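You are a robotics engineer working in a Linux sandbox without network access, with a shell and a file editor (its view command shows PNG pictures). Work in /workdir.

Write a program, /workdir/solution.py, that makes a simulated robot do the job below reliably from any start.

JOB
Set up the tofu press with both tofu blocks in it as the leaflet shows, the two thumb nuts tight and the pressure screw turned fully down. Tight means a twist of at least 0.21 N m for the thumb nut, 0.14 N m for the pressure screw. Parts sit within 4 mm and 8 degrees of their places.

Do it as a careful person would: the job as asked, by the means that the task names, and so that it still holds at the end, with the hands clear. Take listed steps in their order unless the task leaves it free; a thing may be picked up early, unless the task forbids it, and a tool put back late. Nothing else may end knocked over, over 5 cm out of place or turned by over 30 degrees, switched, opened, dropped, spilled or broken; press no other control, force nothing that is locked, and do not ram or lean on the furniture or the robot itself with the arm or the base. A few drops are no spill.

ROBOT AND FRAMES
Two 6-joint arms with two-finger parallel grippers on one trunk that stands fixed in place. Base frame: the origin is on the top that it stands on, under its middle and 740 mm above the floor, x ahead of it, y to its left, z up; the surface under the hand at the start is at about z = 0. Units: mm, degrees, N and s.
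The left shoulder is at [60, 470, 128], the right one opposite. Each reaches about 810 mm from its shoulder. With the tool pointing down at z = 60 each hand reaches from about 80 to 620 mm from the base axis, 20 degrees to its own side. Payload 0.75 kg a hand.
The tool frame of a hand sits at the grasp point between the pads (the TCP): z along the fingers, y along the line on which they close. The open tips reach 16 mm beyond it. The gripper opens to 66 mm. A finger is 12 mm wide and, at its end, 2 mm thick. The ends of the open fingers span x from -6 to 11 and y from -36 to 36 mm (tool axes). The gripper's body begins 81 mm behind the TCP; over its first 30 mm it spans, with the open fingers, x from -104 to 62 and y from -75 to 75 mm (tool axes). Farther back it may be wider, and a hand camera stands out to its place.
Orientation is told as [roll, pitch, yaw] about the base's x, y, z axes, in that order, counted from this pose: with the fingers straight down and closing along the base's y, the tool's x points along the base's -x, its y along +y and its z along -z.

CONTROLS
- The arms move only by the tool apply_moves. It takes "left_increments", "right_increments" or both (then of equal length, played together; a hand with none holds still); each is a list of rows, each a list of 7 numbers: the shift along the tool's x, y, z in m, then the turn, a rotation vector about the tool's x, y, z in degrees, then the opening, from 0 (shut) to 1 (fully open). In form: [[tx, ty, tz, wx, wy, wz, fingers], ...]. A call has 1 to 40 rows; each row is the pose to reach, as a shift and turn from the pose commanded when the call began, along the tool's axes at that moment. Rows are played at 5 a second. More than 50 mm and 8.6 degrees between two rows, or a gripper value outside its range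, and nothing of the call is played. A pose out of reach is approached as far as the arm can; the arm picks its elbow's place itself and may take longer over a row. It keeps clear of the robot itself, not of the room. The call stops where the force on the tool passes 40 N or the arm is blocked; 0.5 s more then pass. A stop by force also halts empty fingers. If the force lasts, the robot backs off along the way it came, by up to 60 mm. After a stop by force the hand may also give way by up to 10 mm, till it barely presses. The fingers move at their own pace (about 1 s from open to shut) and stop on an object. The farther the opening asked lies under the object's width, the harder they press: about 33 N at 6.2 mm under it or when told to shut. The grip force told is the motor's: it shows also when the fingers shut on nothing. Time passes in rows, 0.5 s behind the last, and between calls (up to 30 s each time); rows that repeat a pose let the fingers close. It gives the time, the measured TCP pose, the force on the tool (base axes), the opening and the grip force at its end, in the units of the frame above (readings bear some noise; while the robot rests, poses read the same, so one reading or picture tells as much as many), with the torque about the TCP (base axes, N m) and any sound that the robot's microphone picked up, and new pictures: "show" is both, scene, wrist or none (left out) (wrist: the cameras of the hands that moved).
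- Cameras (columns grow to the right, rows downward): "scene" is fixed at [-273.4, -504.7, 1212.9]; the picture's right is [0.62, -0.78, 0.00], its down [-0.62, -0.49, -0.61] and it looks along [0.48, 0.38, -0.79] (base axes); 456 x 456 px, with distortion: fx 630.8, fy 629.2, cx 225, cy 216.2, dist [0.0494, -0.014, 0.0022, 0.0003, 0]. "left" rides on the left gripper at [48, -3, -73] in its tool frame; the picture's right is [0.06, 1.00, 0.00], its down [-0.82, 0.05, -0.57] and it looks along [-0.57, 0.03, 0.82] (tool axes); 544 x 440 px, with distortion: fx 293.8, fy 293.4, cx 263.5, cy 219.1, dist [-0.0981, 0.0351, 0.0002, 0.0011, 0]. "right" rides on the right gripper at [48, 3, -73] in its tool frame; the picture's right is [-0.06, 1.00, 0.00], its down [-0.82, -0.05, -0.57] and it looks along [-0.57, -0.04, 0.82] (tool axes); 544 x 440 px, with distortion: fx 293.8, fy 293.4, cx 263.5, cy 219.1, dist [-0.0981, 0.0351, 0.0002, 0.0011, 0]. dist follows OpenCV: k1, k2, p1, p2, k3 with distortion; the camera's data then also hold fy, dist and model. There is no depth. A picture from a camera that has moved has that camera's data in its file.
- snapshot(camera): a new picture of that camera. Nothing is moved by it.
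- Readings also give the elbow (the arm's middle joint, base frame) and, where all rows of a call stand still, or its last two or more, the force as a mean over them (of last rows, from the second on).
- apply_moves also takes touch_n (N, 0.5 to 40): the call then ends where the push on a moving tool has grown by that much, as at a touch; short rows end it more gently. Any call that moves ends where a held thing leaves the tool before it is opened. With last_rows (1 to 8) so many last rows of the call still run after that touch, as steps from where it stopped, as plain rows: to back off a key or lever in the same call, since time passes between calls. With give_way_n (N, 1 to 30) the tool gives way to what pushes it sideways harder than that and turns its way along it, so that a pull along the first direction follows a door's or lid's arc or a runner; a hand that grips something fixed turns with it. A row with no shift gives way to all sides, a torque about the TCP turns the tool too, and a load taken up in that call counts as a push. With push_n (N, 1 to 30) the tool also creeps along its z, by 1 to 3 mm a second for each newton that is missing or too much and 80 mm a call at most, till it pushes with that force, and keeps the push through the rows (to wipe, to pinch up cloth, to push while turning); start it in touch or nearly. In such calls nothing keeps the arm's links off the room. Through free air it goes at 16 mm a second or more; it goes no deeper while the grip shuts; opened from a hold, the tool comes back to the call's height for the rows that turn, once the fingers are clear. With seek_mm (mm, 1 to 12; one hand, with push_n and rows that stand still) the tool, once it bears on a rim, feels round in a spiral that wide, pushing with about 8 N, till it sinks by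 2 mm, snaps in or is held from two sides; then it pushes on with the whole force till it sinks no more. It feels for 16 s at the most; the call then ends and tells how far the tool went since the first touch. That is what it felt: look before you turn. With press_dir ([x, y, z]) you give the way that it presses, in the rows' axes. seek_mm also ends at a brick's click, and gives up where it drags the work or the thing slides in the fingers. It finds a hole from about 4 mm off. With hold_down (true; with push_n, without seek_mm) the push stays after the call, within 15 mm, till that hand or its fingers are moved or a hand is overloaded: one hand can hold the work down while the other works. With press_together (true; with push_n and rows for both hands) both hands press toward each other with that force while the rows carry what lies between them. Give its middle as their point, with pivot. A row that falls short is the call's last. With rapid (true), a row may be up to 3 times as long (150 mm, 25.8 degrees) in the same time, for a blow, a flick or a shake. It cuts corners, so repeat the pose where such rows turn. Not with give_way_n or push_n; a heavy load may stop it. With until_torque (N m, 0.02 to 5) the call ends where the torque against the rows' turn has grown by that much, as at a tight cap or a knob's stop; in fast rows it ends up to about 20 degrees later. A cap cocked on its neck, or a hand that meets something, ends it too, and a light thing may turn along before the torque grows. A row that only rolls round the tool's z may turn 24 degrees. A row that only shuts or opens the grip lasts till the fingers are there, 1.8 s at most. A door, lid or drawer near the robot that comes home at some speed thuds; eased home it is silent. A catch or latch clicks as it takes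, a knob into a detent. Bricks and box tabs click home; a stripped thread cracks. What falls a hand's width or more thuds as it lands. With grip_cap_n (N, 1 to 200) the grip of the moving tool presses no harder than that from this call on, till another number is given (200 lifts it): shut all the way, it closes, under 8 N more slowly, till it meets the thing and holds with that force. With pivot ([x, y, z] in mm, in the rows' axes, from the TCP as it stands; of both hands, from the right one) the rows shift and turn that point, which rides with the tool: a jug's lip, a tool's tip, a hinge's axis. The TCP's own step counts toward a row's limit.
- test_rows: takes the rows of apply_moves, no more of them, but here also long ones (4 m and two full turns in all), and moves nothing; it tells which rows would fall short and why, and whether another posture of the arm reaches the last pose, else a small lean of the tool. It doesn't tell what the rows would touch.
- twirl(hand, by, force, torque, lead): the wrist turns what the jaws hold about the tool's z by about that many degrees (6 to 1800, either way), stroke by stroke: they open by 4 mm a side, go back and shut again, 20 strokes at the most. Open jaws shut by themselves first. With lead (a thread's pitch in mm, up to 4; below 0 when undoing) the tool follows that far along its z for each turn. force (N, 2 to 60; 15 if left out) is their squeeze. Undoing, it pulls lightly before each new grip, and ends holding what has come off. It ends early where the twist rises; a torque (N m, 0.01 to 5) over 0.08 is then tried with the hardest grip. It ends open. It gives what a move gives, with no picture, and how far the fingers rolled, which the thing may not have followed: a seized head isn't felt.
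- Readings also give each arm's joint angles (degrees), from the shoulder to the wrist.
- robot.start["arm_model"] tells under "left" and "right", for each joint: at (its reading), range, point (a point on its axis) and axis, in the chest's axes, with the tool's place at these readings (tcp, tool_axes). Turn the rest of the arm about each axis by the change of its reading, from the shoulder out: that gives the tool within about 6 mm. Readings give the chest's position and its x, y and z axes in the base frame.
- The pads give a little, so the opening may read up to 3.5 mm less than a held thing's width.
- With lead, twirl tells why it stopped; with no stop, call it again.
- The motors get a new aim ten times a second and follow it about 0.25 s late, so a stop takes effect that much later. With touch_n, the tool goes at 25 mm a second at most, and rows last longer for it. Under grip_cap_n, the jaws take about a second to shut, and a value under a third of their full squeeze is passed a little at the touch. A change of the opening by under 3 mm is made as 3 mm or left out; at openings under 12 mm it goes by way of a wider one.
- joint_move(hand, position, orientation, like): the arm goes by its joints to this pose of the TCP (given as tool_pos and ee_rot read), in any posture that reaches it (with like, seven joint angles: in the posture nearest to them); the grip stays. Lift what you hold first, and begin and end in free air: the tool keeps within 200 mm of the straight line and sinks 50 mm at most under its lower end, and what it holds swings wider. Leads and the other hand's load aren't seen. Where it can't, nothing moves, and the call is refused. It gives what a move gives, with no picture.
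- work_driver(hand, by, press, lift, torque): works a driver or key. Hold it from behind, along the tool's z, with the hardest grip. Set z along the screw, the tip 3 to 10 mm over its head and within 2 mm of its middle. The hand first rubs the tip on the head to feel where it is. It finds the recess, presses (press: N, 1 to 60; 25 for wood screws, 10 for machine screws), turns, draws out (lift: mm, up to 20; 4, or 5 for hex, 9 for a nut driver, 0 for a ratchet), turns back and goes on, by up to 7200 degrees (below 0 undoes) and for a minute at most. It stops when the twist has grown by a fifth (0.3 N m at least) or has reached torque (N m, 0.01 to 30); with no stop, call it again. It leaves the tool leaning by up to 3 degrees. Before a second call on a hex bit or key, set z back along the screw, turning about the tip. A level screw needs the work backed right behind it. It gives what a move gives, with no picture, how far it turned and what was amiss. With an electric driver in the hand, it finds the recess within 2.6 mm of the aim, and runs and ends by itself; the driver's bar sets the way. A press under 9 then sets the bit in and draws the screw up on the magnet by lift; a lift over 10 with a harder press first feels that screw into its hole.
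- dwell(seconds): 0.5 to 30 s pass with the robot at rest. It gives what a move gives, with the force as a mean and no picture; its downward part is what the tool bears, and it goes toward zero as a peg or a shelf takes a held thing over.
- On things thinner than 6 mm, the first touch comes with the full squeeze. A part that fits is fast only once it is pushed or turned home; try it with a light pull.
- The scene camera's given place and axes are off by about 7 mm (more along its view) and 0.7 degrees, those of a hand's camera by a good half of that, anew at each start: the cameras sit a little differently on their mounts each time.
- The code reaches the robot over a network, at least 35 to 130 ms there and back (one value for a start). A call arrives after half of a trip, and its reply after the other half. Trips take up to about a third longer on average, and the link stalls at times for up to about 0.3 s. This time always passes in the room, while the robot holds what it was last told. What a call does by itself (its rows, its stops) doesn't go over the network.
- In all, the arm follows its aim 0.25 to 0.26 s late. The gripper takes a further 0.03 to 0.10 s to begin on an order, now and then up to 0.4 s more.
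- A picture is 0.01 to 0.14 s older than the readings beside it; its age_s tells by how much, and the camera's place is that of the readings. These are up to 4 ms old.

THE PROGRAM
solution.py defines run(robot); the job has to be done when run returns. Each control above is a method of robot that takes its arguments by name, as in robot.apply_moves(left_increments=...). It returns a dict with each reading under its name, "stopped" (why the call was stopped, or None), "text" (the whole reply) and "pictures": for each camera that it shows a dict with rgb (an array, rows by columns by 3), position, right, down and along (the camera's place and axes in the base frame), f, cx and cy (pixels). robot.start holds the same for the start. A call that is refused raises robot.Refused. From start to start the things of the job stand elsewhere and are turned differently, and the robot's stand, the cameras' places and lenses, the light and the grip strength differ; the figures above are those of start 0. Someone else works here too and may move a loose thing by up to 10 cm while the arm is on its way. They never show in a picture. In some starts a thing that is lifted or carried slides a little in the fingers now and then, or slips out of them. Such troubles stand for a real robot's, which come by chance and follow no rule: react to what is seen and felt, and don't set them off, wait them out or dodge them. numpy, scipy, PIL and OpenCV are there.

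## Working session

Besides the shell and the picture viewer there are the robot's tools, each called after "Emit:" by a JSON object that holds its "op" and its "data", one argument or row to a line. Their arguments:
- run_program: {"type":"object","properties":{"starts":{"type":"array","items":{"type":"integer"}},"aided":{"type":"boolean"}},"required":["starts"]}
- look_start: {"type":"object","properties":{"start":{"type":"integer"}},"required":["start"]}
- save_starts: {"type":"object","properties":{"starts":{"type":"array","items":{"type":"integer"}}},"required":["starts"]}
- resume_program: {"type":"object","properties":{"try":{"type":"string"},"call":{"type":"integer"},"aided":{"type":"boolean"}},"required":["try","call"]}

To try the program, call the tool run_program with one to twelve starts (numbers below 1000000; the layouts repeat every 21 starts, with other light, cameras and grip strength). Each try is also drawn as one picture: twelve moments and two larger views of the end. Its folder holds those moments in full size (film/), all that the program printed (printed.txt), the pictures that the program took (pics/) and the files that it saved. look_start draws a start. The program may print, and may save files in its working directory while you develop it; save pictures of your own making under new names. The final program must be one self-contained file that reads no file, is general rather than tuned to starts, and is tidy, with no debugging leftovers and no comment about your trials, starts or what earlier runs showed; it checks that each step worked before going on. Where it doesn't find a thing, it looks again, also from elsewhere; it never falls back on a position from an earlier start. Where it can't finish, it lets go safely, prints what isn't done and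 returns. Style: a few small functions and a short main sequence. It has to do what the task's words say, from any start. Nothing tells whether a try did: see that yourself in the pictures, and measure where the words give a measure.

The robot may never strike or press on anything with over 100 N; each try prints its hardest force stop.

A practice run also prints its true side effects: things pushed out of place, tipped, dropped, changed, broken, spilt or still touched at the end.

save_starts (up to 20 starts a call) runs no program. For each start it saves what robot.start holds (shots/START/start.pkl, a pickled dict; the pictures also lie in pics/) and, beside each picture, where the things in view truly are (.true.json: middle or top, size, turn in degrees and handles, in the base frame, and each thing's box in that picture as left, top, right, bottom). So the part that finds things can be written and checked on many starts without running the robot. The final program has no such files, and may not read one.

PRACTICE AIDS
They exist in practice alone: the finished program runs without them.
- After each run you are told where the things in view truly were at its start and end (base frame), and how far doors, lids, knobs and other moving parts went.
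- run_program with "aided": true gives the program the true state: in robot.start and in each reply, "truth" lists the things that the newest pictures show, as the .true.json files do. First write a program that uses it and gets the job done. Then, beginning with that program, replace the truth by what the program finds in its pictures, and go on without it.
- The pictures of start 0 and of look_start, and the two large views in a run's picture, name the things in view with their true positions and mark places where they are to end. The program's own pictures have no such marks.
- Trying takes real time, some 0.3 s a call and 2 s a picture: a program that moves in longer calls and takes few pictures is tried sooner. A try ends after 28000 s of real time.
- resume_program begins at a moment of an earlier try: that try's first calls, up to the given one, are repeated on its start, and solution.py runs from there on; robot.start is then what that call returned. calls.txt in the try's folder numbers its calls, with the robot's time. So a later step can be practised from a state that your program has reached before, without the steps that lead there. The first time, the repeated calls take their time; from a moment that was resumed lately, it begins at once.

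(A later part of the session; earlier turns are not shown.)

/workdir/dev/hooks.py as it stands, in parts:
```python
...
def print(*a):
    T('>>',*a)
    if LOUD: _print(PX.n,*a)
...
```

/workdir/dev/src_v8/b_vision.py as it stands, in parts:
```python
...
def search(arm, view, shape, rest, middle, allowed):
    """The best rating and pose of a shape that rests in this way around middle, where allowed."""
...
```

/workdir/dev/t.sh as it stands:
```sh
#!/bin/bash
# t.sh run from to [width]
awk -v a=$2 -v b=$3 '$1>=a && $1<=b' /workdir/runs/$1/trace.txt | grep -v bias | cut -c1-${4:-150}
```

View /workdir/runs/062_start233/film.png

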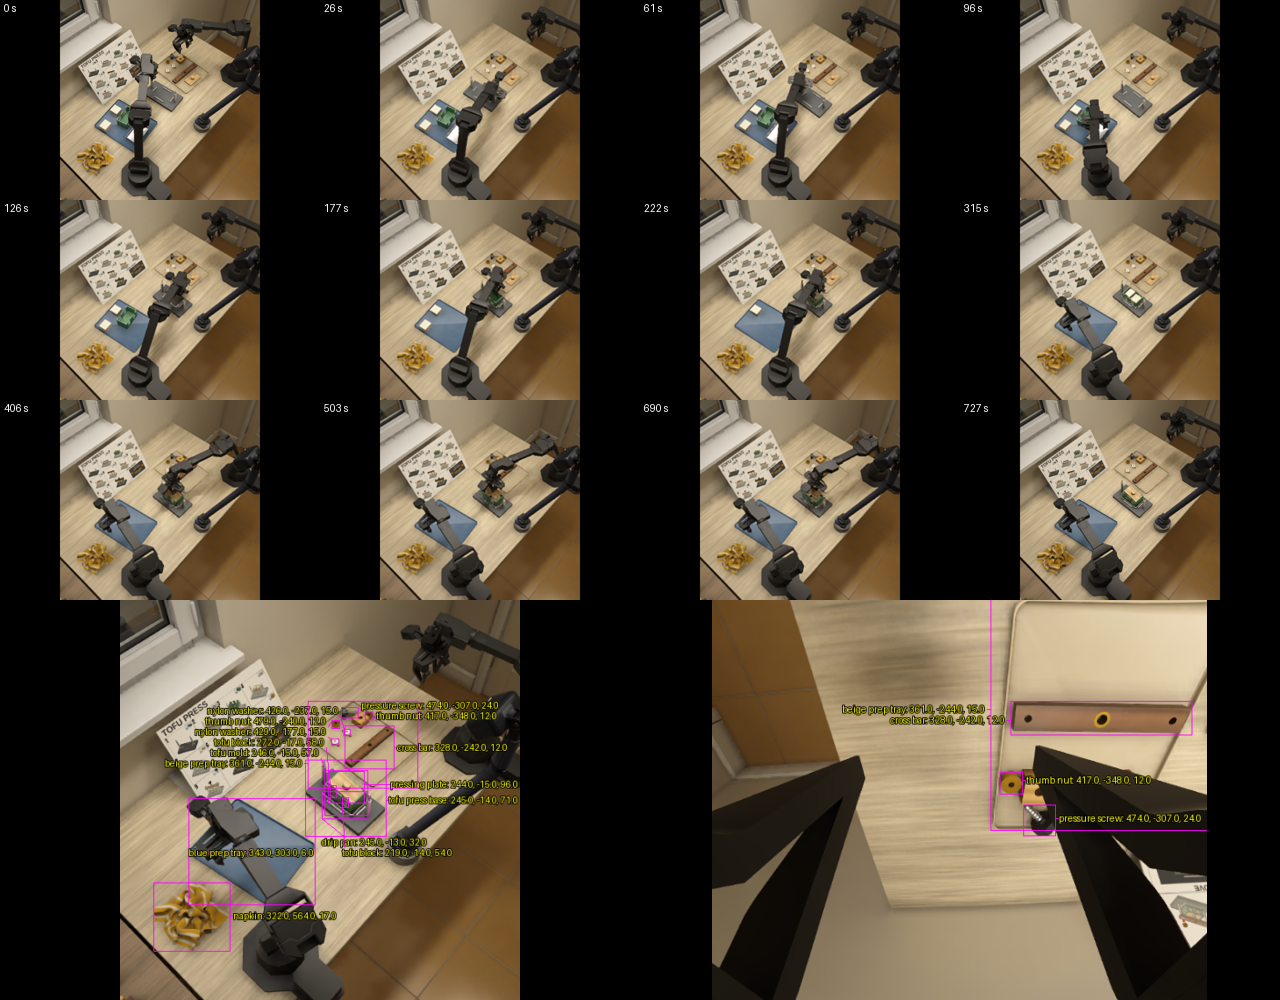

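```bash
cd /workdir; dev/t.sh 062_start233 186 240 190; ls runs/062_start233/v02*
```

```text
186    obs base 0.6661079191366468 r0.67 s0.87/166 r0.63 s0.73/171 r0.64 s0.92/165 shift [ 0.3 -0.4  0.   0.  -0.   0.2] at [244.2 -13.7   0.2]
186    obs mold 0.6896809592451931 r0.69 s0.80/137 r0.69 s0.89/134 shift [ 0.   0.   0.   0.   0.1 -0. ] at [242.6 -12.   27.2]
186    obs tofu block 0.5575333724891847 r0.56 s0.85/50 r0.58 s0.87/51 shift [-0.   0.1 -0.2  0.1  0.3  0. ] at [267.4 -13.6 128.7]
187 apply l [269.5 -11.6 149. ] F [  5.5 -11.3   0.9] M -0.07 op 48.6 2.0 
188 apply l [269.2 -12.5 149.1] F [ 3.7 -8.4  1.4] M -0.11 op 48.6 2.3 
189 apply l [266.8 -11.8 140.1] F [  4.  -10.6   0.5] M 0.08 op 48.6 2.7 
190 apply l [267.3 -12.2 133.2] F [ 2.5 -4.7  0.1] M 0.09 op 48.6 2.2 
190    glide True [ 0.2 -0.2  2.5] [-0.   0.7 -0.2]
190 >> lowered tofu block 60 [-0.2  0.2 57.5] [-0.  -0.7  0.2]
191    obs base 0.7366288510555667 r0.74 s0.89/175 r0.62 s0.81/174 shift [-0.1  0.1 -0.  -0.   0.  -0. ] at [243.9 -13.8   0.2]
191    obs mold 0.7674031191027503 r0.77 s0.87/166 r0.75 s0.94/166 shift [ 0.   0.   0.1  0.   0.  -0. ] at [242.6 -12.1  27.2]
191    obs tofu block 0.6889484889399492 r0.69 s0.92/50 shift [ 0.   0.   0.1 -0.  -0.   0.1] at [267.5 -13.   92.8]
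192 apply l [268.3 -13.1 130.3] F [ 3.5 -6.7  0.9] M -0.02 op 48.6 2.6 
193 apply l [267.5 -12.2 125.1] F [ 2.2 -3.6  0.8] M -0.06 op 48.6 2.7 
194 apply l [266.9 -12.7 123.8] F [ 2.8 -7.3  1.5] M -0.06 op 48.6 2.9 
194    glide True [ 0.8  0.2 -0.4] [ 0.1  0.8 -0.1]
194 >> lowered tofu block 48 [-0.8 -0.2 48.4] [ 0.1 -0.8  0.1]
195 apply l [267.6 -10.8 118.1] F [-2.5  6.2 -1.8] M -0.05 op 48.6 3.2 
196 apply l [267.7 -14.4 115.5] F [ 0.6 -2.2  0.8] M -0.06 op 48.6 2.2 
197 apply l [267.3 -12.5 111.4] F [ 1.5 -1.3  1.4] M -0.04 op 48.6 2.4 
198 apply l [267.2 -12.1 106.3] F [ 1.5 -1.8  0.9] M 0.0 op 48.6 2.2 
199 apply l [267.4 -12.8 102.4] F [0.3 0.  0.3] M -0.02 op 48.6 2.2 
200 apply l [268.  -11.8  96. ] F [ 0.8 -1.5  1. ] M -0.02 op 48.6 2.6 
201 apply l [267.9 -11.8  92.3] F [ 0.7 -1.8  0.5] M -0.04 op 48.6 2.1 
202 apply l [267.  -11.1  88.1] F [-2.1  4.4 -0.4] M -0.03 op 48.6 2.6 
203 apply l [268.  -12.9  86.7] F [ 0.7 -1.5  1. ] M 0.08 op 48.6 2.3 
204 apply l [267.4 -12.8  83.8] F [ 1.1 -2.2  1.4] M 0.08 op 48.6 2.1 
204    glide True [-0.   0.9  1.6] [ 0.4  0.4 -0.4]
205 apply l [266.7 -10.7  83.9] F [-0.6  2.8 -2. ] M -0.09 op 48.8 2.8 
206 apply l [267.6 -13.3  84. ] F [ 0.9 -2.3 -1.3] M -0.1 op 48.6 1.9 
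206 >> lowered tofu block 10 [ 0.3 -1.5  8.6] [ 0.5 -0.3 -0. ]
207    obs tofu block 0.4580372409035399 r0.44 r0.57 s0.73/25 r0.46 r0.72 s0.92/45 shift [-3.6  1.8 26.4  1.3  0.2 -0.5] at [264.2 -12.5  70. ]
208 apply l [267.1 -12.5  98.1] F [ 0.1  0.5 -4.7] M -0.09 op 48.6 2.5 
209 apply l [269.4 -14.7 142.5] F [-0.9  0.3 -3.9] M -0.08 op 48.6 2.6 
210    obs base 0.7336724459129429 r0.73 s0.89/135 r0.59 s0.57/181 r0.67 s0.91/136 shift [ 0.1 -0.1  0.  -0.  -0.   0. ] at [243.7 -13.6   0.2]
210    obs mold 0.5195069366265677 r0.52 s0.56/154 r0.61 s0.61/154 r0.56 s0.61/151 r0.65 s0.61/150 shift [ 0.1 -0.   0.  -0.   0.   0. ] at [242.  -11.8  27.2]
210    obs tofu block 0.46719988941434637 r0.47 r0.59 s0.75/45 r0.64 s0.79/50 shift [ 9.   1.  -6.2  1.3 -8.7  0.1] at [275.1 -13.  122.4]
211 apply l [266.4 -14.9 137.7] F [-5.4  9.6 -3.6] M 0.07 op 48.6 2.3 
212 apply l [264.6 -15.2 134.4] F [ 1.5 -3.3  0.3] M 0.09 op 48.8 2.8 
213 apply l [263.9 -13.8 128.8] F [ 2.9 -5.6  0.8] M 0.02 op 48.6 2.5 
214 apply l [264.3 -14.6 124.7] F [-0.3 -1.2  1.3] M -0.03 op 48.6 2.4 
215 apply l [264.2 -14.5 118.9] F [ 0.7 -2.1  0.3] M 0.06 op 48.6 2.6 
216 apply l [264.3 -14.8 118.5] F [ 1.1 -0.9  0.2] M 0.08 op 48.6 2.3 
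217 apply l [264.1 -14.2 113.8] F [ 2.5 -4.2  1.4] M -0.02 op 48.8 2.9 
217    glide True [ 0.2 -0.2  3.2] [0.4 0.5 0.1]
217 >> lowered tofu block 60 [-0.2  0.2 56.8] [ 0.4 -0.5 -0.1]
218    obs base 0.5694415998616874 r0.57 s0.86/115 r0.69 s0.83/134 shift [-0.1  0.1 -0.  -0.   0.  -0. ] at [243.5 -13.6   0.2]
218    obs mold 0.6355797386765616 r0.64 s0.87/131 r0.65 s0.89/131 shift [ 0.  -0.   0.1 -0.   0.  -0. ] at [241.9 -11.8  27.3]
218    obs tofu block 0.4382875593833846 r0.44 r0.59 s0.67/46 r0.58 s0.76/43 shift [-0.   0.3  0.   0.5 -0.2 -0.1] at [266.2 -12.8  92.3]
219 apply l [265.3 -14.3 112.8] F [ 0.5 -2.2  1.6] M 0.12 op 48.8 2.9 
220 apply l [266.  -14.7 108.6] F [ 0.6 -1.9  1.7] M 0.05 op 48.6 1.9 
221 apply l [265.1 -14.3 100.4] F [ 2.3 -3.3  2.2] M 0.06 op 49.0 2.9 
221    glide True [-0.6 -0.2  4.4] [ 0.1  0.3 -0.1]
221 >> lowered tofu block 48 [ 0.6  0.2 43.6] [ 0.1 -0.3  0.1]
222 apply l [265.2 -14.7  97. ] F [ 0.8 -1.7  2.1] M 0.04 op 48.8 2.7 
223 apply l [265.  -14.4  92.1] F [ 2.  -0.9  2.3] M -0.06 op 48.8 3.1 
224 apply l [264.  -14.4  87.2] F [ 1.5 -1.2  1.4] M 0.03 op 48.6 1.5 
225 apply l [264.2 -14.7  83.1] F [ 2.  -2.3  4.3] M 0.07 op 48.6 2.3 
226 apply l [264.5 -14.8  82.9] F [ 0.  -0.3  7.2] M -0.14 op 48.6 2.3 
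227 apply l [264.6 -14.9  82.6] F [ 1.7 -3.9 13.2] M 0.03 op 48.6 2.5 
227    glide False [  0.    0.5 -15.8] [0.1 0.7 0.2]
227 >> lowered tofu block 10 [-0.1 -0.5 25.8] [ 0.1 -0.7 -0.2]
228    obs tofu block 0.6251109190562902 r0.36 r0.49 s0.56/27 r0.63 s0.69/43 r0.75 s0.87/45 shift [-17.2  -0.6  -3.2  -0.2  13.    0.7] at [249.4 -13.4  58.2]
229 apply l [264.6 -15.9  83.6] F [ 0.5 -0.7  2.3] M -0.02 op 58.5 0.0 
230 apply l [264.6 -15.8  83.6] F [ 0.5 -1.8  0.9] M -0.01 op 58.5 0.1 
231 apply l [268.9 -12.6 121.3] F [ 0.6  1.8 -3.3] M -0.04 op 58.7 0.1 
232 apply l [268.6 -12.8 123.1] F [-1.7  2.7 -3.1] M -0.07 op 65.6 0.0 
233    obs base 0.6532645691252064 r0.65 s0.86/182 r0.67 s0.83/202 shift [-0.5 -0.1  0.  -0.  -0.  -0.1] at [243.8 -13.5   0.2]
233    obs mold 0.7408186228395404 r0.52 s0.43/323 r0.52 s0.43/324 r0.74 s0.86/316 shift [ 3.3 -2.4  0.1 -0.   0.   0.1] at [239.2  -9.2  27.4]
233    obs tofu block 0.6302392477588714 r0.63 s0.75/36 r0.64 s0.77/38 shift [-2.3 -2.3  1.   0.1 -0.   0.2] at [262.8 -12.2  36.6]
233 >> off tofu block [-2.3 -2.3  1.   0.1 -0.   0.2]
233 >> == step 5 pressing plate
234 apply l [263.  413.5 260.8] F [ 3.3 -1.3  3.8] M 0.01 op 65.6 0.1 
235 apply l [262.4 420.3 261.9] F [ 3.3 -1.3  1.6] M -0.09 op 65.6 0.1 
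236 apply r [226.6 -56.2 257.3] F [-3.  -6.5 -3.7] M -0.05 op 66.0 0.0 
237    obs base 0.7674652023369767 r0.77 s0.76/466 r0.72 s0.77/461 shift [ 0.4  0.4 -0.  -0.   0.  -0. ] at [243.4 -13.8   0.2]
238 apply r [233.1 -43.9 213.4] F [0.4 0.1 2.5] M -0.07 op 66.0 0.0 
239    obs base 0.8184495527886163 r0.82 s0.82/370 r0.80 s0.83/373 shift [-0.1 -0.  -0.  -0.  -0.   0. ] at [243.5 -13.8   0.2]
240 apply r [263.  -49.6 209.2] F [2.8 8.4 2.2] M -0.06 op 66.0 0.2 
runs/062_start233/v0207.jpg
runs/062_start233/v0210.jpg
runs/062_start233/v0218.jpg
runs/062_start233/v0228.jpg
runs/062_start233/v0233.jpg
runs/062_start233/v0237.jpg
runs/062_start233/v0239.jpg
runs/062_start233/v0241.jpg
runs/062_start233/v0243.jpg
runs/062_start233/v0245.jpg
runs/062_start233/v0248.jpg
runs/062_start233/v0250.jpg
runs/062_start233/v0260.jpg
runs/062_start233/v0263.jpg
runs/062_start233/v0269.jpg
runs/062_start233/v0275.jpg
runs/062_start233/v0277.jpg
runs/062_start233/v0279.jpg
runs/062_start233/v0281.jpg
runs/062_start233/v0283.jpg
runs/062_start233/v0285.jpg
runs/062_start233/v0291.jpg
runs/062_start233/v0296.jpg
```

```bash
cd /workdir; cat dev/crop.py; cat src/c_arm.py
```

```text
# crop.py x0 y0 x1 y1 zoom cols run:n ...   (overlay crops, coordinates in source pixels)
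import sys,cv2,numpy as np
x0,y0,x1,y1=[int(int(a)*1.5) for a in sys.argv[1:5]]; z=float(sys.argv[5])/1.5; cols=int(sys.argv[6]); ims=[]
for a in sys.argv[7:]:
    if ':' in a: run,a=a.split(':')
    im=cv2.resize(cv2.imread('/workdir/runs/%s/v%04d.jpg'%(run,int(a)))[y0:y1,x0:x1],None,fx=z,fy=z,interpolation=cv2.INTER_CUBIC)
    cv2.putText(im,run[:3]+run[9:]+':'+a,(3,15),0,.5,(0,0,255),1); ims.append(im)
while len(ims)%cols: ims.append(ims[0]*0)
cv2.imwrite('/workdir/dev/m1.png',np.vstack([np.hstack(ims[i:i+cols]) for i in range(0,len(ims),cols)]))

# ---------------------------------------------------------------- the arms

DOWN = twist(ry=180)
LINKS = np.array([[0, 0, 0], [0, 0, 0], [59.55, 0, 300], [0, 0, 200], [0, 0, 100], [0, 0, 104.7]])
AXES = np.eye(3)[[2, 1, 1, 2, 1, 2]]
WRIST, FULL = 199.75, 66.
MASSES = ((1, [10, 0, 200], .8), (2, [0, 0, 130], .32), (3, [0, 0, 60], .41),
          (4, [0, 0, 40], .12), (5, [-22, 0, 10], .65))
LIMITS = np.array([[-170, -100, 8, -165, 12, -168], [170, 66, 172, 165, 122, 168]])
GIVE = np.array([.49, .16, .25, .5, .3, 1.])
FRICTION = np.array([.22, .58, .34, .06, .06, .27])
STILL = np.array([.015, .02, .025, .05, .04, .08])
STRAY = np.array([.8, .8, 1., .15, .15, .15])


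class Failed(Exception):
    """A step didn't work out."""


def pose_of(position, axes):
    pose = np.eye(4)
    pose[:3, :3], pose[:3, 3] = Rotation.from_matrix(axes).as_matrix(), position
    return pose


class Arm:
    """One arm: its kinematics with the errors learnt so far, its motion and its camera."""

    def __init__(self, robot, side, belief):
        self.robot, self.side, self.belief = robot, side, belief
        self.shoulder = np.array([60., 470. if side == 'left' else -470., 128.])
        self.bias = belief.add([.5, .6, .7, 1.5, 1.5, 3, 1, 1, 2])
        self.stray = belief.add(STRAY)
        self.seat = belief.add([.3, .15, .3, .25, .25, .25])
        self.sag = belief.add([.01, .01, .01, 1., 1., .01])
        self.index = np.r_[self.bias, self.stray, self.seat, self.sag]
        self.read(robot.start)
        picture = robot.start['pictures'][side]
        self.given = inv(self.chain(self.joints)[-1]) @ self.place_of(picture)
        self.mount = View(picture).find_mount(self.given, self.opening)
        self.looked, self.ways, self.held, self.hold = self.pose(), np.zeros(6), None, None
        self.command, self.grip = self.lead(self.joints), FULL

    @staticmethod
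    def place_of(picture):
        return pose_of(picture['position'], np.c_[picture['right'], picture['down'], picture['along']])

    def chain(self, joints):
        frames = [twist(*self.shoulder)]
        for link, axis, angle in zip(LINKS, AXES, joints):
            frames.append(frames[-1] @ twist(*link, *axis * angle))
        return frames[1:] + [frames[-1] @ twist(z=WRIST - LINKS[5, 2])]

    def solve(self, pose):
        """Joint angles of a pose of the tool."""
        wrist = pose[:3, 3] - WRIST * pose[:3, 2] - self.shoulder
        span, upper, lower = norm(wrist), norm(LINKS[2]), 300.
        slope = np.arccos(wrist[2] / span)
        lift, drop = (np.arccos(np.clip((a * a + span * span - b * b) / (2 * a * span), -1, 1))
                      for a, b in ((upper, lower), (lower, upper)))
        waist, shoulder = np.arctan2(wrist[1], wrist[0]), slope - lift - np.arcsin(LINKS[2, 0] / upper)
        forearm = Rotation.from_euler('ZY', [waist, slope + drop])
        rolls = (forearm.inv() * Rotation.from_matrix(pose[:3, :3])).as_euler('ZYZ')
        return np.degrees([waist, shoulder, slope + drop - shoulder, *rolls])

    def pose(self, mean=None):
        """Where the tool truly is."""
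        mean = self.belief.mean if mean is None else mean
        pose = self.chain(self.joints + mean[self.bias[:6]] + mean[self.sag] * self.load)[-1]
        pose[:3, :3] = twist(*mean[self.stray])[:3, :3] @ pose[:3, :3]
        pose[:3, 3] += mean[self.bias[6:]] + mean[self.stray[:3]]
        return pose

    def camera(self, mean=None):
        mean = self.belief.mean if mean is None else mean
        return self.pose(mean) @ twist(z=TIP) @ twist(*mean[self.seat]) @ twist(z=-TIP) @ self.mount

    def read(self, reply):
        axes = Rotation.from_euler('xyz', reply[self.side + '_ee_rot'], degrees=True).as_matrix()
        self.joints = self.solve(pose_of(reply[self.side + '_tool_pos'], axes @ DOWN[:3, :3]))
        self.opening, self.force = reply[self.side + '_opening'], np.array(reply[self.side + '_ft_force'])
        self.load = self.torques(self.joints)

    def look(self):
        picture = self.robot.snapshot(camera=self.side)['pictures'][self.side]
        self.joints = self.solve(self.place_of(picture) @ inv(self.given))
        way = norm(between(self.looked, self.pose()))
        self.belief.forget(self.stray, STRAY, .98 * np.exp(-way / 500))
        self.looked = self.pose()
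        view = View(picture)
        view.mask_fingers(self.mount, self.opening)
        view.balance_colour()
        return view

    def aim(self, goal):
        """The joint readings at which the tool is truly at goal."""
        mean, goal = self.belief.mean, goal.copy()
        goal[:3, 3] -= mean[self.bias[6:]] + mean[self.stray[:3]]
        goal[:3, :3] = twist(*mean[self.stray])[:3, :3].T @ goal[:3, :3]
        joints = self.solve(goal) - mean[self.bias[:6]]
        return joints - mean[self.sag] * self.torques(joints)

    def reaches(self, goal, span=592):
        joints = self.aim(goal)
        return (norm(goal[:3, 3] - WRIST * goal[:3, 2] - self.shoulder) < span
                and (LIMITS[0] < joints).all() and (joints < LIMITS[1]).all())

    def torques(self, joints):
        """What the joints bear of the arm's own weight, in N m."""
        frames, torque = np.array(self.chain(joints)), np.zeros(6)
        axes = np.einsum('kij,kj->ki', frames[:6, :3, :3], AXES)
        for last, at, mass in MASSES:
            levers = apply(frames[last], np.array(at, float)) - frames[:6, :3, 3]
            torque += (levers[:, 1] * axes[:, 0] - levers[:, 0] * axes[:, 1]) * mass * .00981 * (np.arange(6) <= last)
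        return torque

    def lead(self, joints):
        """The command that holds these joint angles against weight and friction."""
        return np.clip(joints + GIVE * self.torques(joints) + FRICTION * self.ways, LIMITS[0] - 2, LIMITS[1] + 2)

    def line(self, start, end, step):
        """Joint angles along a straight line of the tool that starts and ends gently."""
        a, b = self.chain(start)[-1], self.chain(end)[-1]
        turns = [self.chain(start + (end - start) * s)[-1] for s in np.linspace(0, 1, 7)]
        turn = max(norm(between(one, two)[3:]) for one, two in zip(turns, turns[1:])) * 6
        rows = int(1 + 1.5 * max(norm(between(a, b)[:3]) / step, turn / 7))
        path = []
        for s in np.linspace(0, 1, rows + 1)[1:]:
            s = s * s * (3 - 2 * s)
            pose = self.chain(start + (end - start) * s)[-1]
            pose[:3, 3] = a[:3, 3] + (b - a)[:3, 3] * s
            path.append(self.solve(pose))
        return path

    def rows(self, commands):
        origin = self.chain(self.command)[-1]
        return [between(origin, self.chain(row)[-1]) for row in commands]

    def ask(self, control, rows, **options):
        rows = [[*map(float, row / np.repeat([1000, 1], 3)), min(self.grip / FULL, 1)] for row in rows]
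        try:
            return control(**{self.side + '_increments': rows}, **options)
        except self.robot.Refused as why:
            raise Failed(f'the {self.side} arm refused to move: {why}')

    def allows(self, goal):
        """Asks the robot whether the arm comes down to goal without meeting its own body."""
        above = self.aim(twist(z=60) @ goal)
        path = [*np.linspace(self.joints, above, 2 + int(abs(above - self.joints).max() / 60))[1:], self.aim(goal)]
        verdict = self.ask(self.robot.test_rows, self.rows(map(self.lead, path)))['text']
        return 'fall short' not in verdict or 'stretched' in verdict

    def play(self, rows, command, harmless='torque', **options):
        reply = self.ask(self.robot.apply_moves, rows, **options)
        self.read(reply)
        why = 'out of reach' if 'out of reach' in reply['text'] else reply['stopped']
        self.command = self.joints.copy() if why else command
        if why and harmless not in why:
            raise Failed(f'the {self.side} arm was stopped: {why}')
        return reply

    def move(self, *goals, step=40., free=True, extra=0.):
        """Moves through the goals; free says that the tool touches nothing as it starts."""
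        if free:
            self.command, self.ways = self.lead(self.joints), np.zeros(6)
        path, commands = [self.joints], []
        for goal in goals:
            path += self.line(path[-1], self.aim(goal), step)
        if len(goals) == 1 and abs(path[-1] - path[0]).max() > 170:
            raise Failed(f'the {self.side} wrist would have to swing round')
        last = self.joints
        for joints in path[1:] + path[-1:]:
            moves = abs(joints - last) > STILL
            self.ways, last = np.where(moves, np.sign(joints - last), self.ways), np.where(moves, joints, last)
            commands.append(self.lead(last) + extra)
        commands[:0] = np.linspace(self.command, commands[0], 2 + int(abs(commands[0] - self.command).max() / 4))[1:-1]
        for first in range(0, len(commands), 40):
            batch = commands[first:first + 40]
            self.play(self.rows(batch), batch[-1])

    def miss(self, goal, point):
        return apply(goal, point) - apply(self.pose(), point)

    def steer(self, goal, point, way, step):
        """Takes a step along way while the wrist, whose joints stick least, keeps the point on course."""
        tool, miss = self.pose(), self.miss(goal, point)
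        wrist = apply(tool, -WRIST * UP)
        lever = apply(tool, point) - wrist
        aside = miss - way * (miss @ lever) / (way @ lever)
        turn = np.degrees(np.cross(lever, aside)) / (lever @ lever) + tool[:3, 2] * between(tool, goal)[5]
        swung = twist(*wrist, *turn) @ twist(*-wrist) @ tool
        if norm(between(swung, goal)[3:5]) > 1.2 and miss @ way > 12:
            swung, aside = twist(*-way * (miss @ way)) @ goal, 0 * aside
        self.move(twist(*way * (step - aside @ way)) @ swung if step else swung)

    def glide(self, goal, point=ORIGIN, way=-UP):
        """Brings a point of the tool along way to its goal in short steps; false if it is held up."""
        lag = push = 0.
        while (left := self.miss(goal, point) @ way) > 1.2 and push < 11 and lag < (4.5 if push > 3.8 else 12):
            step = max(left / np.ceil(left / 5), 2.2) + (push < 3.8) * min(lag, left) / 2
            self.steer(goal, point, way, step)
            lag, push = max(.85 * lag + step - left + self.miss(goal, point) @ way - .5, 0), -self.force @ way
        return left < 2

    def roll(self, angle, step=24., **options):
        """Turns the last joint to this reading."""
        by = angle - self.command[5]
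        rows = np.linspace(0, by, int(abs(by) / step) + 2)[1:, None] * np.eye(6)[5]
        self.ways[5] = np.sign(by)
        return self.play(rows, self.command + rows[-1], **options)

    def fingers(self, opening, **options):
        self.grip = float(np.clip(opening, 0, FULL))
        self.play(np.zeros((2, 6)), self.command, 'left the tool', **options)
```

```bash
cd /workdir; ls runs/062_start233/v01[6-9]*; python3 dev/crop.py 60 60 500 440 1.1 3 062_start233:186 191 207 210 218 228 233 237 239
```

```text
runs/062_start233/v0163.jpg
runs/062_start233/v0168.jpg
runs/062_start233/v0171.jpg
runs/062_start233/v0173.jpg
runs/062_start233/v0183.jpg
runs/062_start233/v0186.jpg
runs/062_start233/v0191.jpg
```

View /workdir/dev/m1.png

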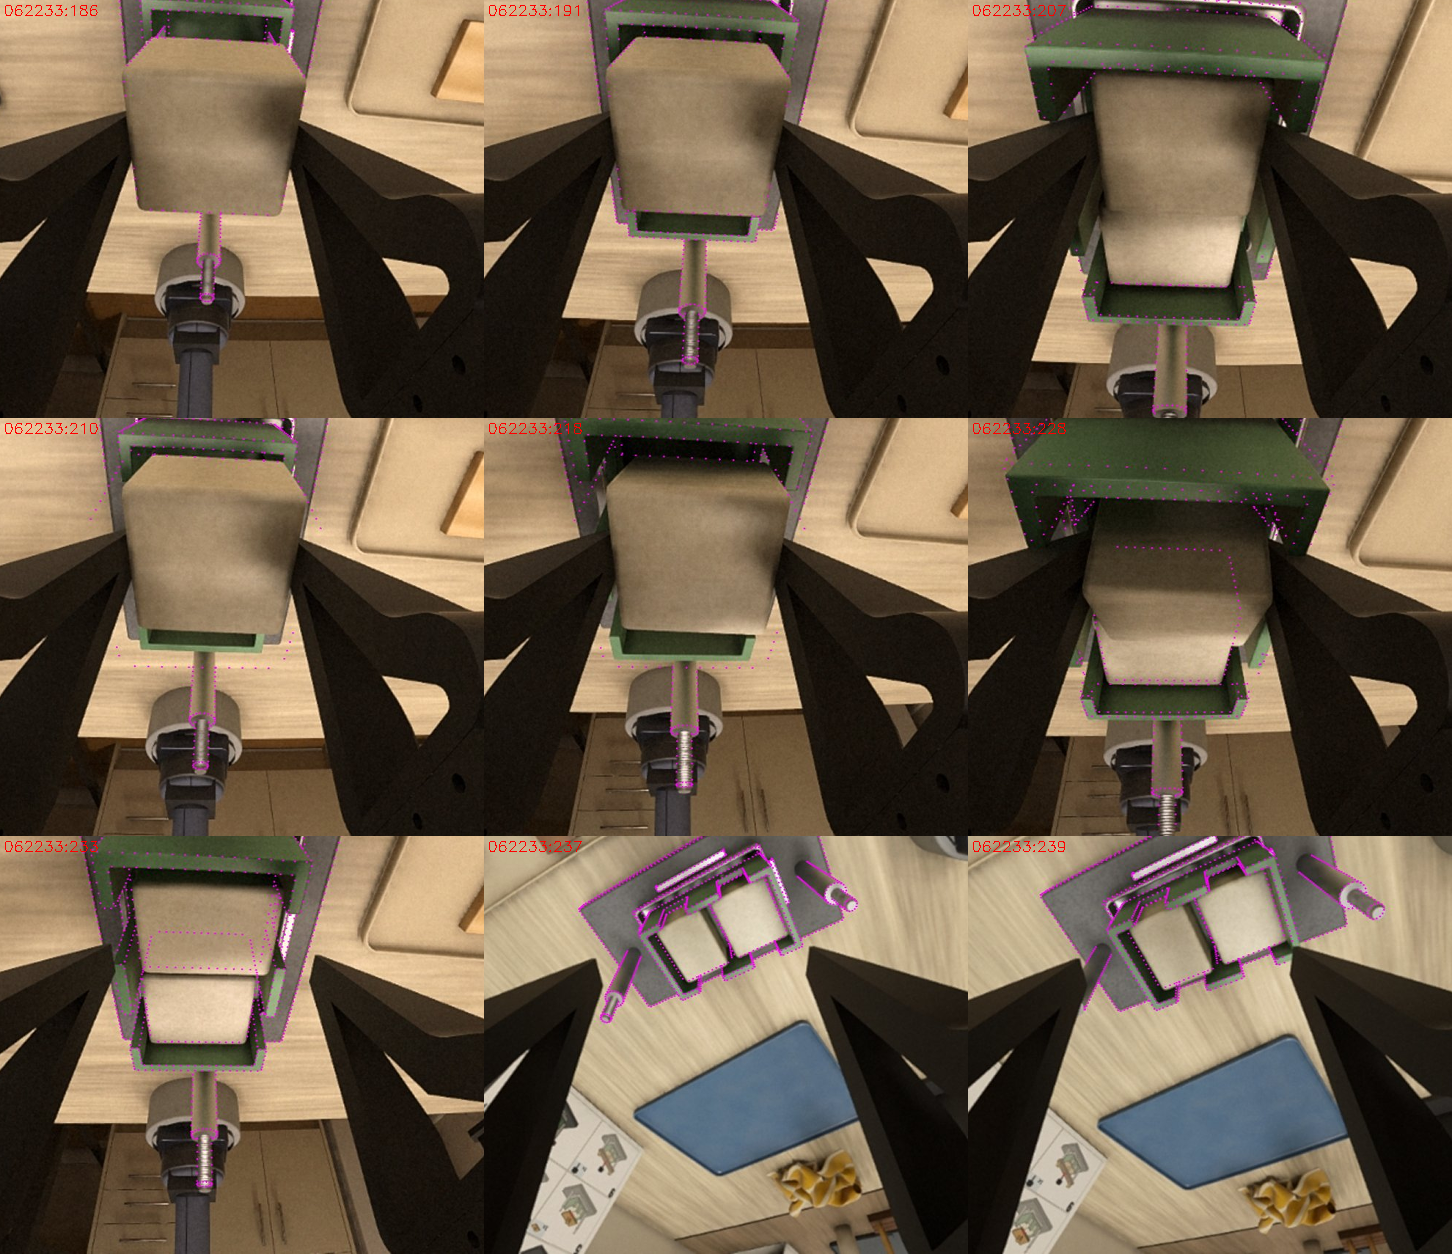

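```bash
cd /workdir; cat src/b_vision.py | sed -n '/^def /,$p' | tail -150
```

```text
def observe(arm, view, part):
    """Corrects the belief by the part's edges; tells how plainly it shows about where it was, 0 if not at all."""
    belief, index = arm.belief, np.r_[arm.index, part.indices()]
    covers = [(other.look(), inv(arm.camera()) @ other.pose()) for other in belief.parts
              if other.known and other is not part]

    def relative(mean):
        return inv(arm.camera(mean)) @ part.pose(mean)

    def match_as(shape, spread):
        rating, pose = view.polish(shape, expected, 2 * spread, covers)
        sight = shape.seen_from(pose, covers)
        shown = view.free[view.cells(apply(pose, sight.points))] > 0
        if shown.sum() < 10 or rating < .48:
            return Match(0, rating, shown.sum(), None)
        *fit, share = view.fit([values[shown] for values in sight[:3]], shape.blur, pose, expected, spread)
        return Match(share, rating, shown.sum(), fit)

    def match(spread):
        lit = match_as(part.look(), spread)
        shaded = match_as(part.look().in_shade(), spread) if lit.share < .75 else lit
        return (shaded if shaded.share > max(lit.share + .1, .65) else lit)._replace(plain=lit.rating)

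    expected, jacobian = belief.slopes(relative, belief.mean, index)
    spread = jacobian @ belief.spread @ jacobian.T + 1e-4 * np.eye(6)
    slack = 4 * jacobian[:, part.index] * part.slack ** 2 @ jacobian[:, part.index].T
    best = match(spread)
    if best.share < .9:
        moved = match(spread + slack)
        clear = moved.share > .6 and moved.rating > .54 and moved.points > 20
        if clear and moved.share + moved.rating > best.share + best.rating + .1 + 4 / moved.points:
            best = moved
            part.loosen(2)
    if best.share <= .5:
        return 0
    belief.update(relative, index, *best.fit)
    return best.plain


def search(arm, view, shape, rest, middle, allowed):
    """The best rating and pose of a shape that rests in this way around middle, where allowed."""
    into, step = inv(arm.camera()), max(2.5, shape.radius / 9)
    grid = np.array(list(product(np.arange(-260, 260, step), repeat=2))) + middle
    near = into @ twists(np.c_[grid, np.zeros((len(grid), 4))]) @ rest.pose
    spots, halo = apply(near, shape.spots), near[:, None, :3, 3] + np.pad(ring(rest.halo), ((0, 0), (0, 1)))
    stands_out = not rest.halo or view.brightness(halo) > view.brightness(spots) + .4
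    grid = grid[allowed(grid) & stands_out & (view.likeness(shape.colour, spots) > .17)]
    reach = int(step * view.focal[0] / norm(apply(into, np.r_[middle, 0])) * .6 + .5)
    seeds = []
    for turn in rest.turns:
        poses = np.tile(twist(rz=turn) @ rest.pose, (len(grid), 1, 1))
        poses[:, :2, 3] += grid
        poses = into @ poses
        poses = poses[view.likeness(shape.colour, apply(poses, shape.spots)) > .25]
        if len(poses):
            ratings = np.concatenate([view.rate(shape.seen_from(some[len(some) // 2]), some, min(reach, 8), 60)
                                      for some in np.array_split(poses, len(poses) // 1500 + 1)])
            seeds += [(ratings[k], poses[k]) for k in np.argsort(-ratings)[:200 // len(rest.turns)]]
    picks = []
    for _, pose in sorted(seeds, key=lambda seed: -seed[0]):
        if all(norm(between(pose, other)) > 4 * step for other in picks) and len(picks) < 8:
            picks.append(pose)
    spread = np.diag(np.square(rest.slack)) * (step / 5) ** 2
    rating, pose = max((view.polish(shape, pose, spread) for pose in picks),
                       key=lambda found: found[0], default=(0, np.eye(4)))
    return Find(rating, inv(into) @ pose, rest)
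```

```bash
cd /workdir; for f in runs/0[3-6]*/trace.txt; do grep -A3 "lowered tofu block 10" $f | grep "obs tofu" | sed "s|^|${f:5:13} |" ; done > /tmp/final_tofu.txt; wc -l /tmp/final_tofu.txt; python3 - <<'E'
import re,numpy as np
rows=[]
for l in open('/tmp/final_tofu.txt'):
    m=re.search(r'shift \[([^\]]*)\]',l); s=np.array(m.group(1).split(),float)
    if abs(s[:3]).max()>3 or 'block 0 ' in l or 'False' in l or l.count(' r0')>2: print(l.strip()[:170])
E
```

```text
121 /tmp/final_tofu.txt
048_start108/ 215    obs tofu block True r0.66 s0.83/25 r0.67 s0.72/33 r0.69 s0.75/31 shift [ 0.   0.  -0.   0.  -0.  -0.1] at [206.8 -14.2  40.7]
048_start119/ 200    obs tofu block True r0.53 s0.72/26 r0.65 s0.81/28 r0.48 s0.80/36 shift [ 0.   0.  -0.1 -0.1 -0.  -0.1] at [269.5 -18.5  47.3]
051_start126/ 199    obs tofu block True r0.59 s0.64/26 r0.63 s0.74/27 r0.63 s0.76/29 shift [-0.   0.  -0.   0.   0.1 -0.1] at [266.5 -13.6  44.9]
051_start130/ 232    obs tofu block True r0.64 s0.70/26 r0.65 s0.70/24 r0.64 s0.90/31 shift [-0.   0.  -0.   0.   0.1 -0.1] at [262.1 -19.3  43.4]
051_start133/ 218    obs tofu block True r0.43 r0.61 s0.61/26 r0.61 s0.76/45 shift [-2.8 -0.3 23.5  1.  -1.9  0.2] at [259.  -16.9  67.4]
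051_start133/ 247    obs tofu block True r0.43 r0.57 s0.59/27 r0.48 r0.62 s0.67/34 shift [-0.3  4.2  5.3  8.1 -6.3  1.2] at [261.3 -12.5  50.6]
051_start136/ 177    obs tofu block True r0.73 s0.70/25 r0.76 s0.83/24 r0.65 s0.87/34 shift [ 0.   0.   0.   0.  -0.  -0.1] at [216.6 -13.   44.8]
052_start138/ 190    obs tofu block True r0.83 s0.72/25 r0.78 s0.78/25 r0.75 s0.86/28 shift [ 0.  -0.  -0.  -0.1 -0.1  0. ] at [216.   -8.2  43.6]
052_start150/ 202    obs tofu block True r0.50 s0.68/26 r0.67 s0.82/26 r0.51 s0.79/28 shift [-0.  -0.  -0.1 -0.   0.  -0. ] at [264.2 -11.1  41.6]
052_start151/ 204    obs tofu block True r0.52 s0.48/25 r0.63 s0.81/26 r0.72 s0.66/46 r0.68 s0.74/35 shift [ 0.   0.  -0.   0.1 -0.1 -0. ] at [259.7 -20.3  45.5]
052_start158/ 225    obs tofu block True r0.58 s0.81/27 r0.45 r0.60 s0.86/35 shift [ 0.  -0.  -0.1 -0.1 -0.1  0. ] at [265.6 -18.4  42.5]
053_start149/ 203    obs tofu block 0.5530937218554595 r0.54 s0.51/28 r0.61 s0.60/30 r0.55 s0.80/31 shift [ 2.8 -0.1  0.2 -0.4 -7.1  2.2] at [266.6 -11.7  46.3]
054_start168/ 208    obs tofu block 0.7106531428751447 r0.71 s0.72/25 r0.78 s0.85/24 r0.69 s0.96/24 shift [ 0.  0. -0.  0. -0.  0.] at [268.3 -15.4  40.9]
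054_start175/ 202    obs tofu block 0.455016654498472 r0.46 r0.62 s0.69/29 r0.53 s0.82/27 shift [-0.   0.  -0.1  0.1 -0.  -0. ] at [264.3 -15.9  45.1]
054_start176/ 189    obs tofu block 0.5078888353816442 r0.51 s0.80/23 r0.41 r0.69 s0.66/59 shift [ 0. -0.  0. -0. -0.  0.] at [259.7 -18.1  42.9]
054_start177/ 207    obs tofu block 0.6216157150980786 r0.62 s0.73/28 r0.72 s0.81/26 r0.65 s0.90/29 shift [-0.   0.1 -0.1  0.1  0.1 -0.1] at [264.3 -10.5  44.3]
054_start187/ 170    obs tofu block 0.7601754556326417 r0.46 r0.46 r0.76 s0.78/33 shift [ 0.6 -0.7 -7.8 -1.  -5.3  1.3] at [208.7 -11.1  35.9]
054_start192/ 196    obs tofu block 0.67467484987226 r0.54 s0.85/26 r0.67 s0.90/54 shift [-10.    0.   -4.7   0.4  13.6   0.3] at [254.4 -17.2  40.2]
054_start199/ 158    obs tofu block 0.6570819409930294 r0.66 s0.63/23 r0.78 s0.80/25 r0.73 s0.87/52 shift [-0.  0. -0.  0.  0. -0.] at [210.5 -13.6  43. ]
054_start199/ 201    obs tofu block 0.48797982664315537 r0.47 r0.62 s0.65/26 r0.49 s0.60/29 r0.64 s0.70/32 shift [-0.3  2.9  0.4  6.2 -5.6  0.7] at [261.9 -12.3  45.1]
062_start233/ 207    obs tofu block 0.4580372409035399 r0.44 r0.57 s0.73/25 r0.46 r0.72 s0.92/45 shift [-3.6  1.8 26.4  1.3  0.2 -0.5] at [264.2 -12.5  70. ]
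062_start233/ 228    obs tofu block 0.6251109190562902 r0.36 r0.49 s0.56/27 r0.63 s0.69/43 r0.75 s0.87/45 shift [-17.2  -0.6  -3.2  -0.2  13.    0.7] at [249.4 -13.4  58.
062_start237/ 205    obs tofu block 0.6358332026140677 r0.54 s0.70/24 r0.66 s0.76/22 r0.64 s0.58/58 r0.65 s0.88/27 shift [ 2.3 -0.4 -0.2  0.2 -7.3 -0.2] at [264.7 -18.   
062_start242/ 251    obs tofu block 0.5082498313830495 r0.51 s0.81/25 r0.54 s0.57/43 r0.60 s0.67/35 shift [ 0.   0.  -0.1  0.1 -0.   0. ] at [263.  -19.   43.8]
```

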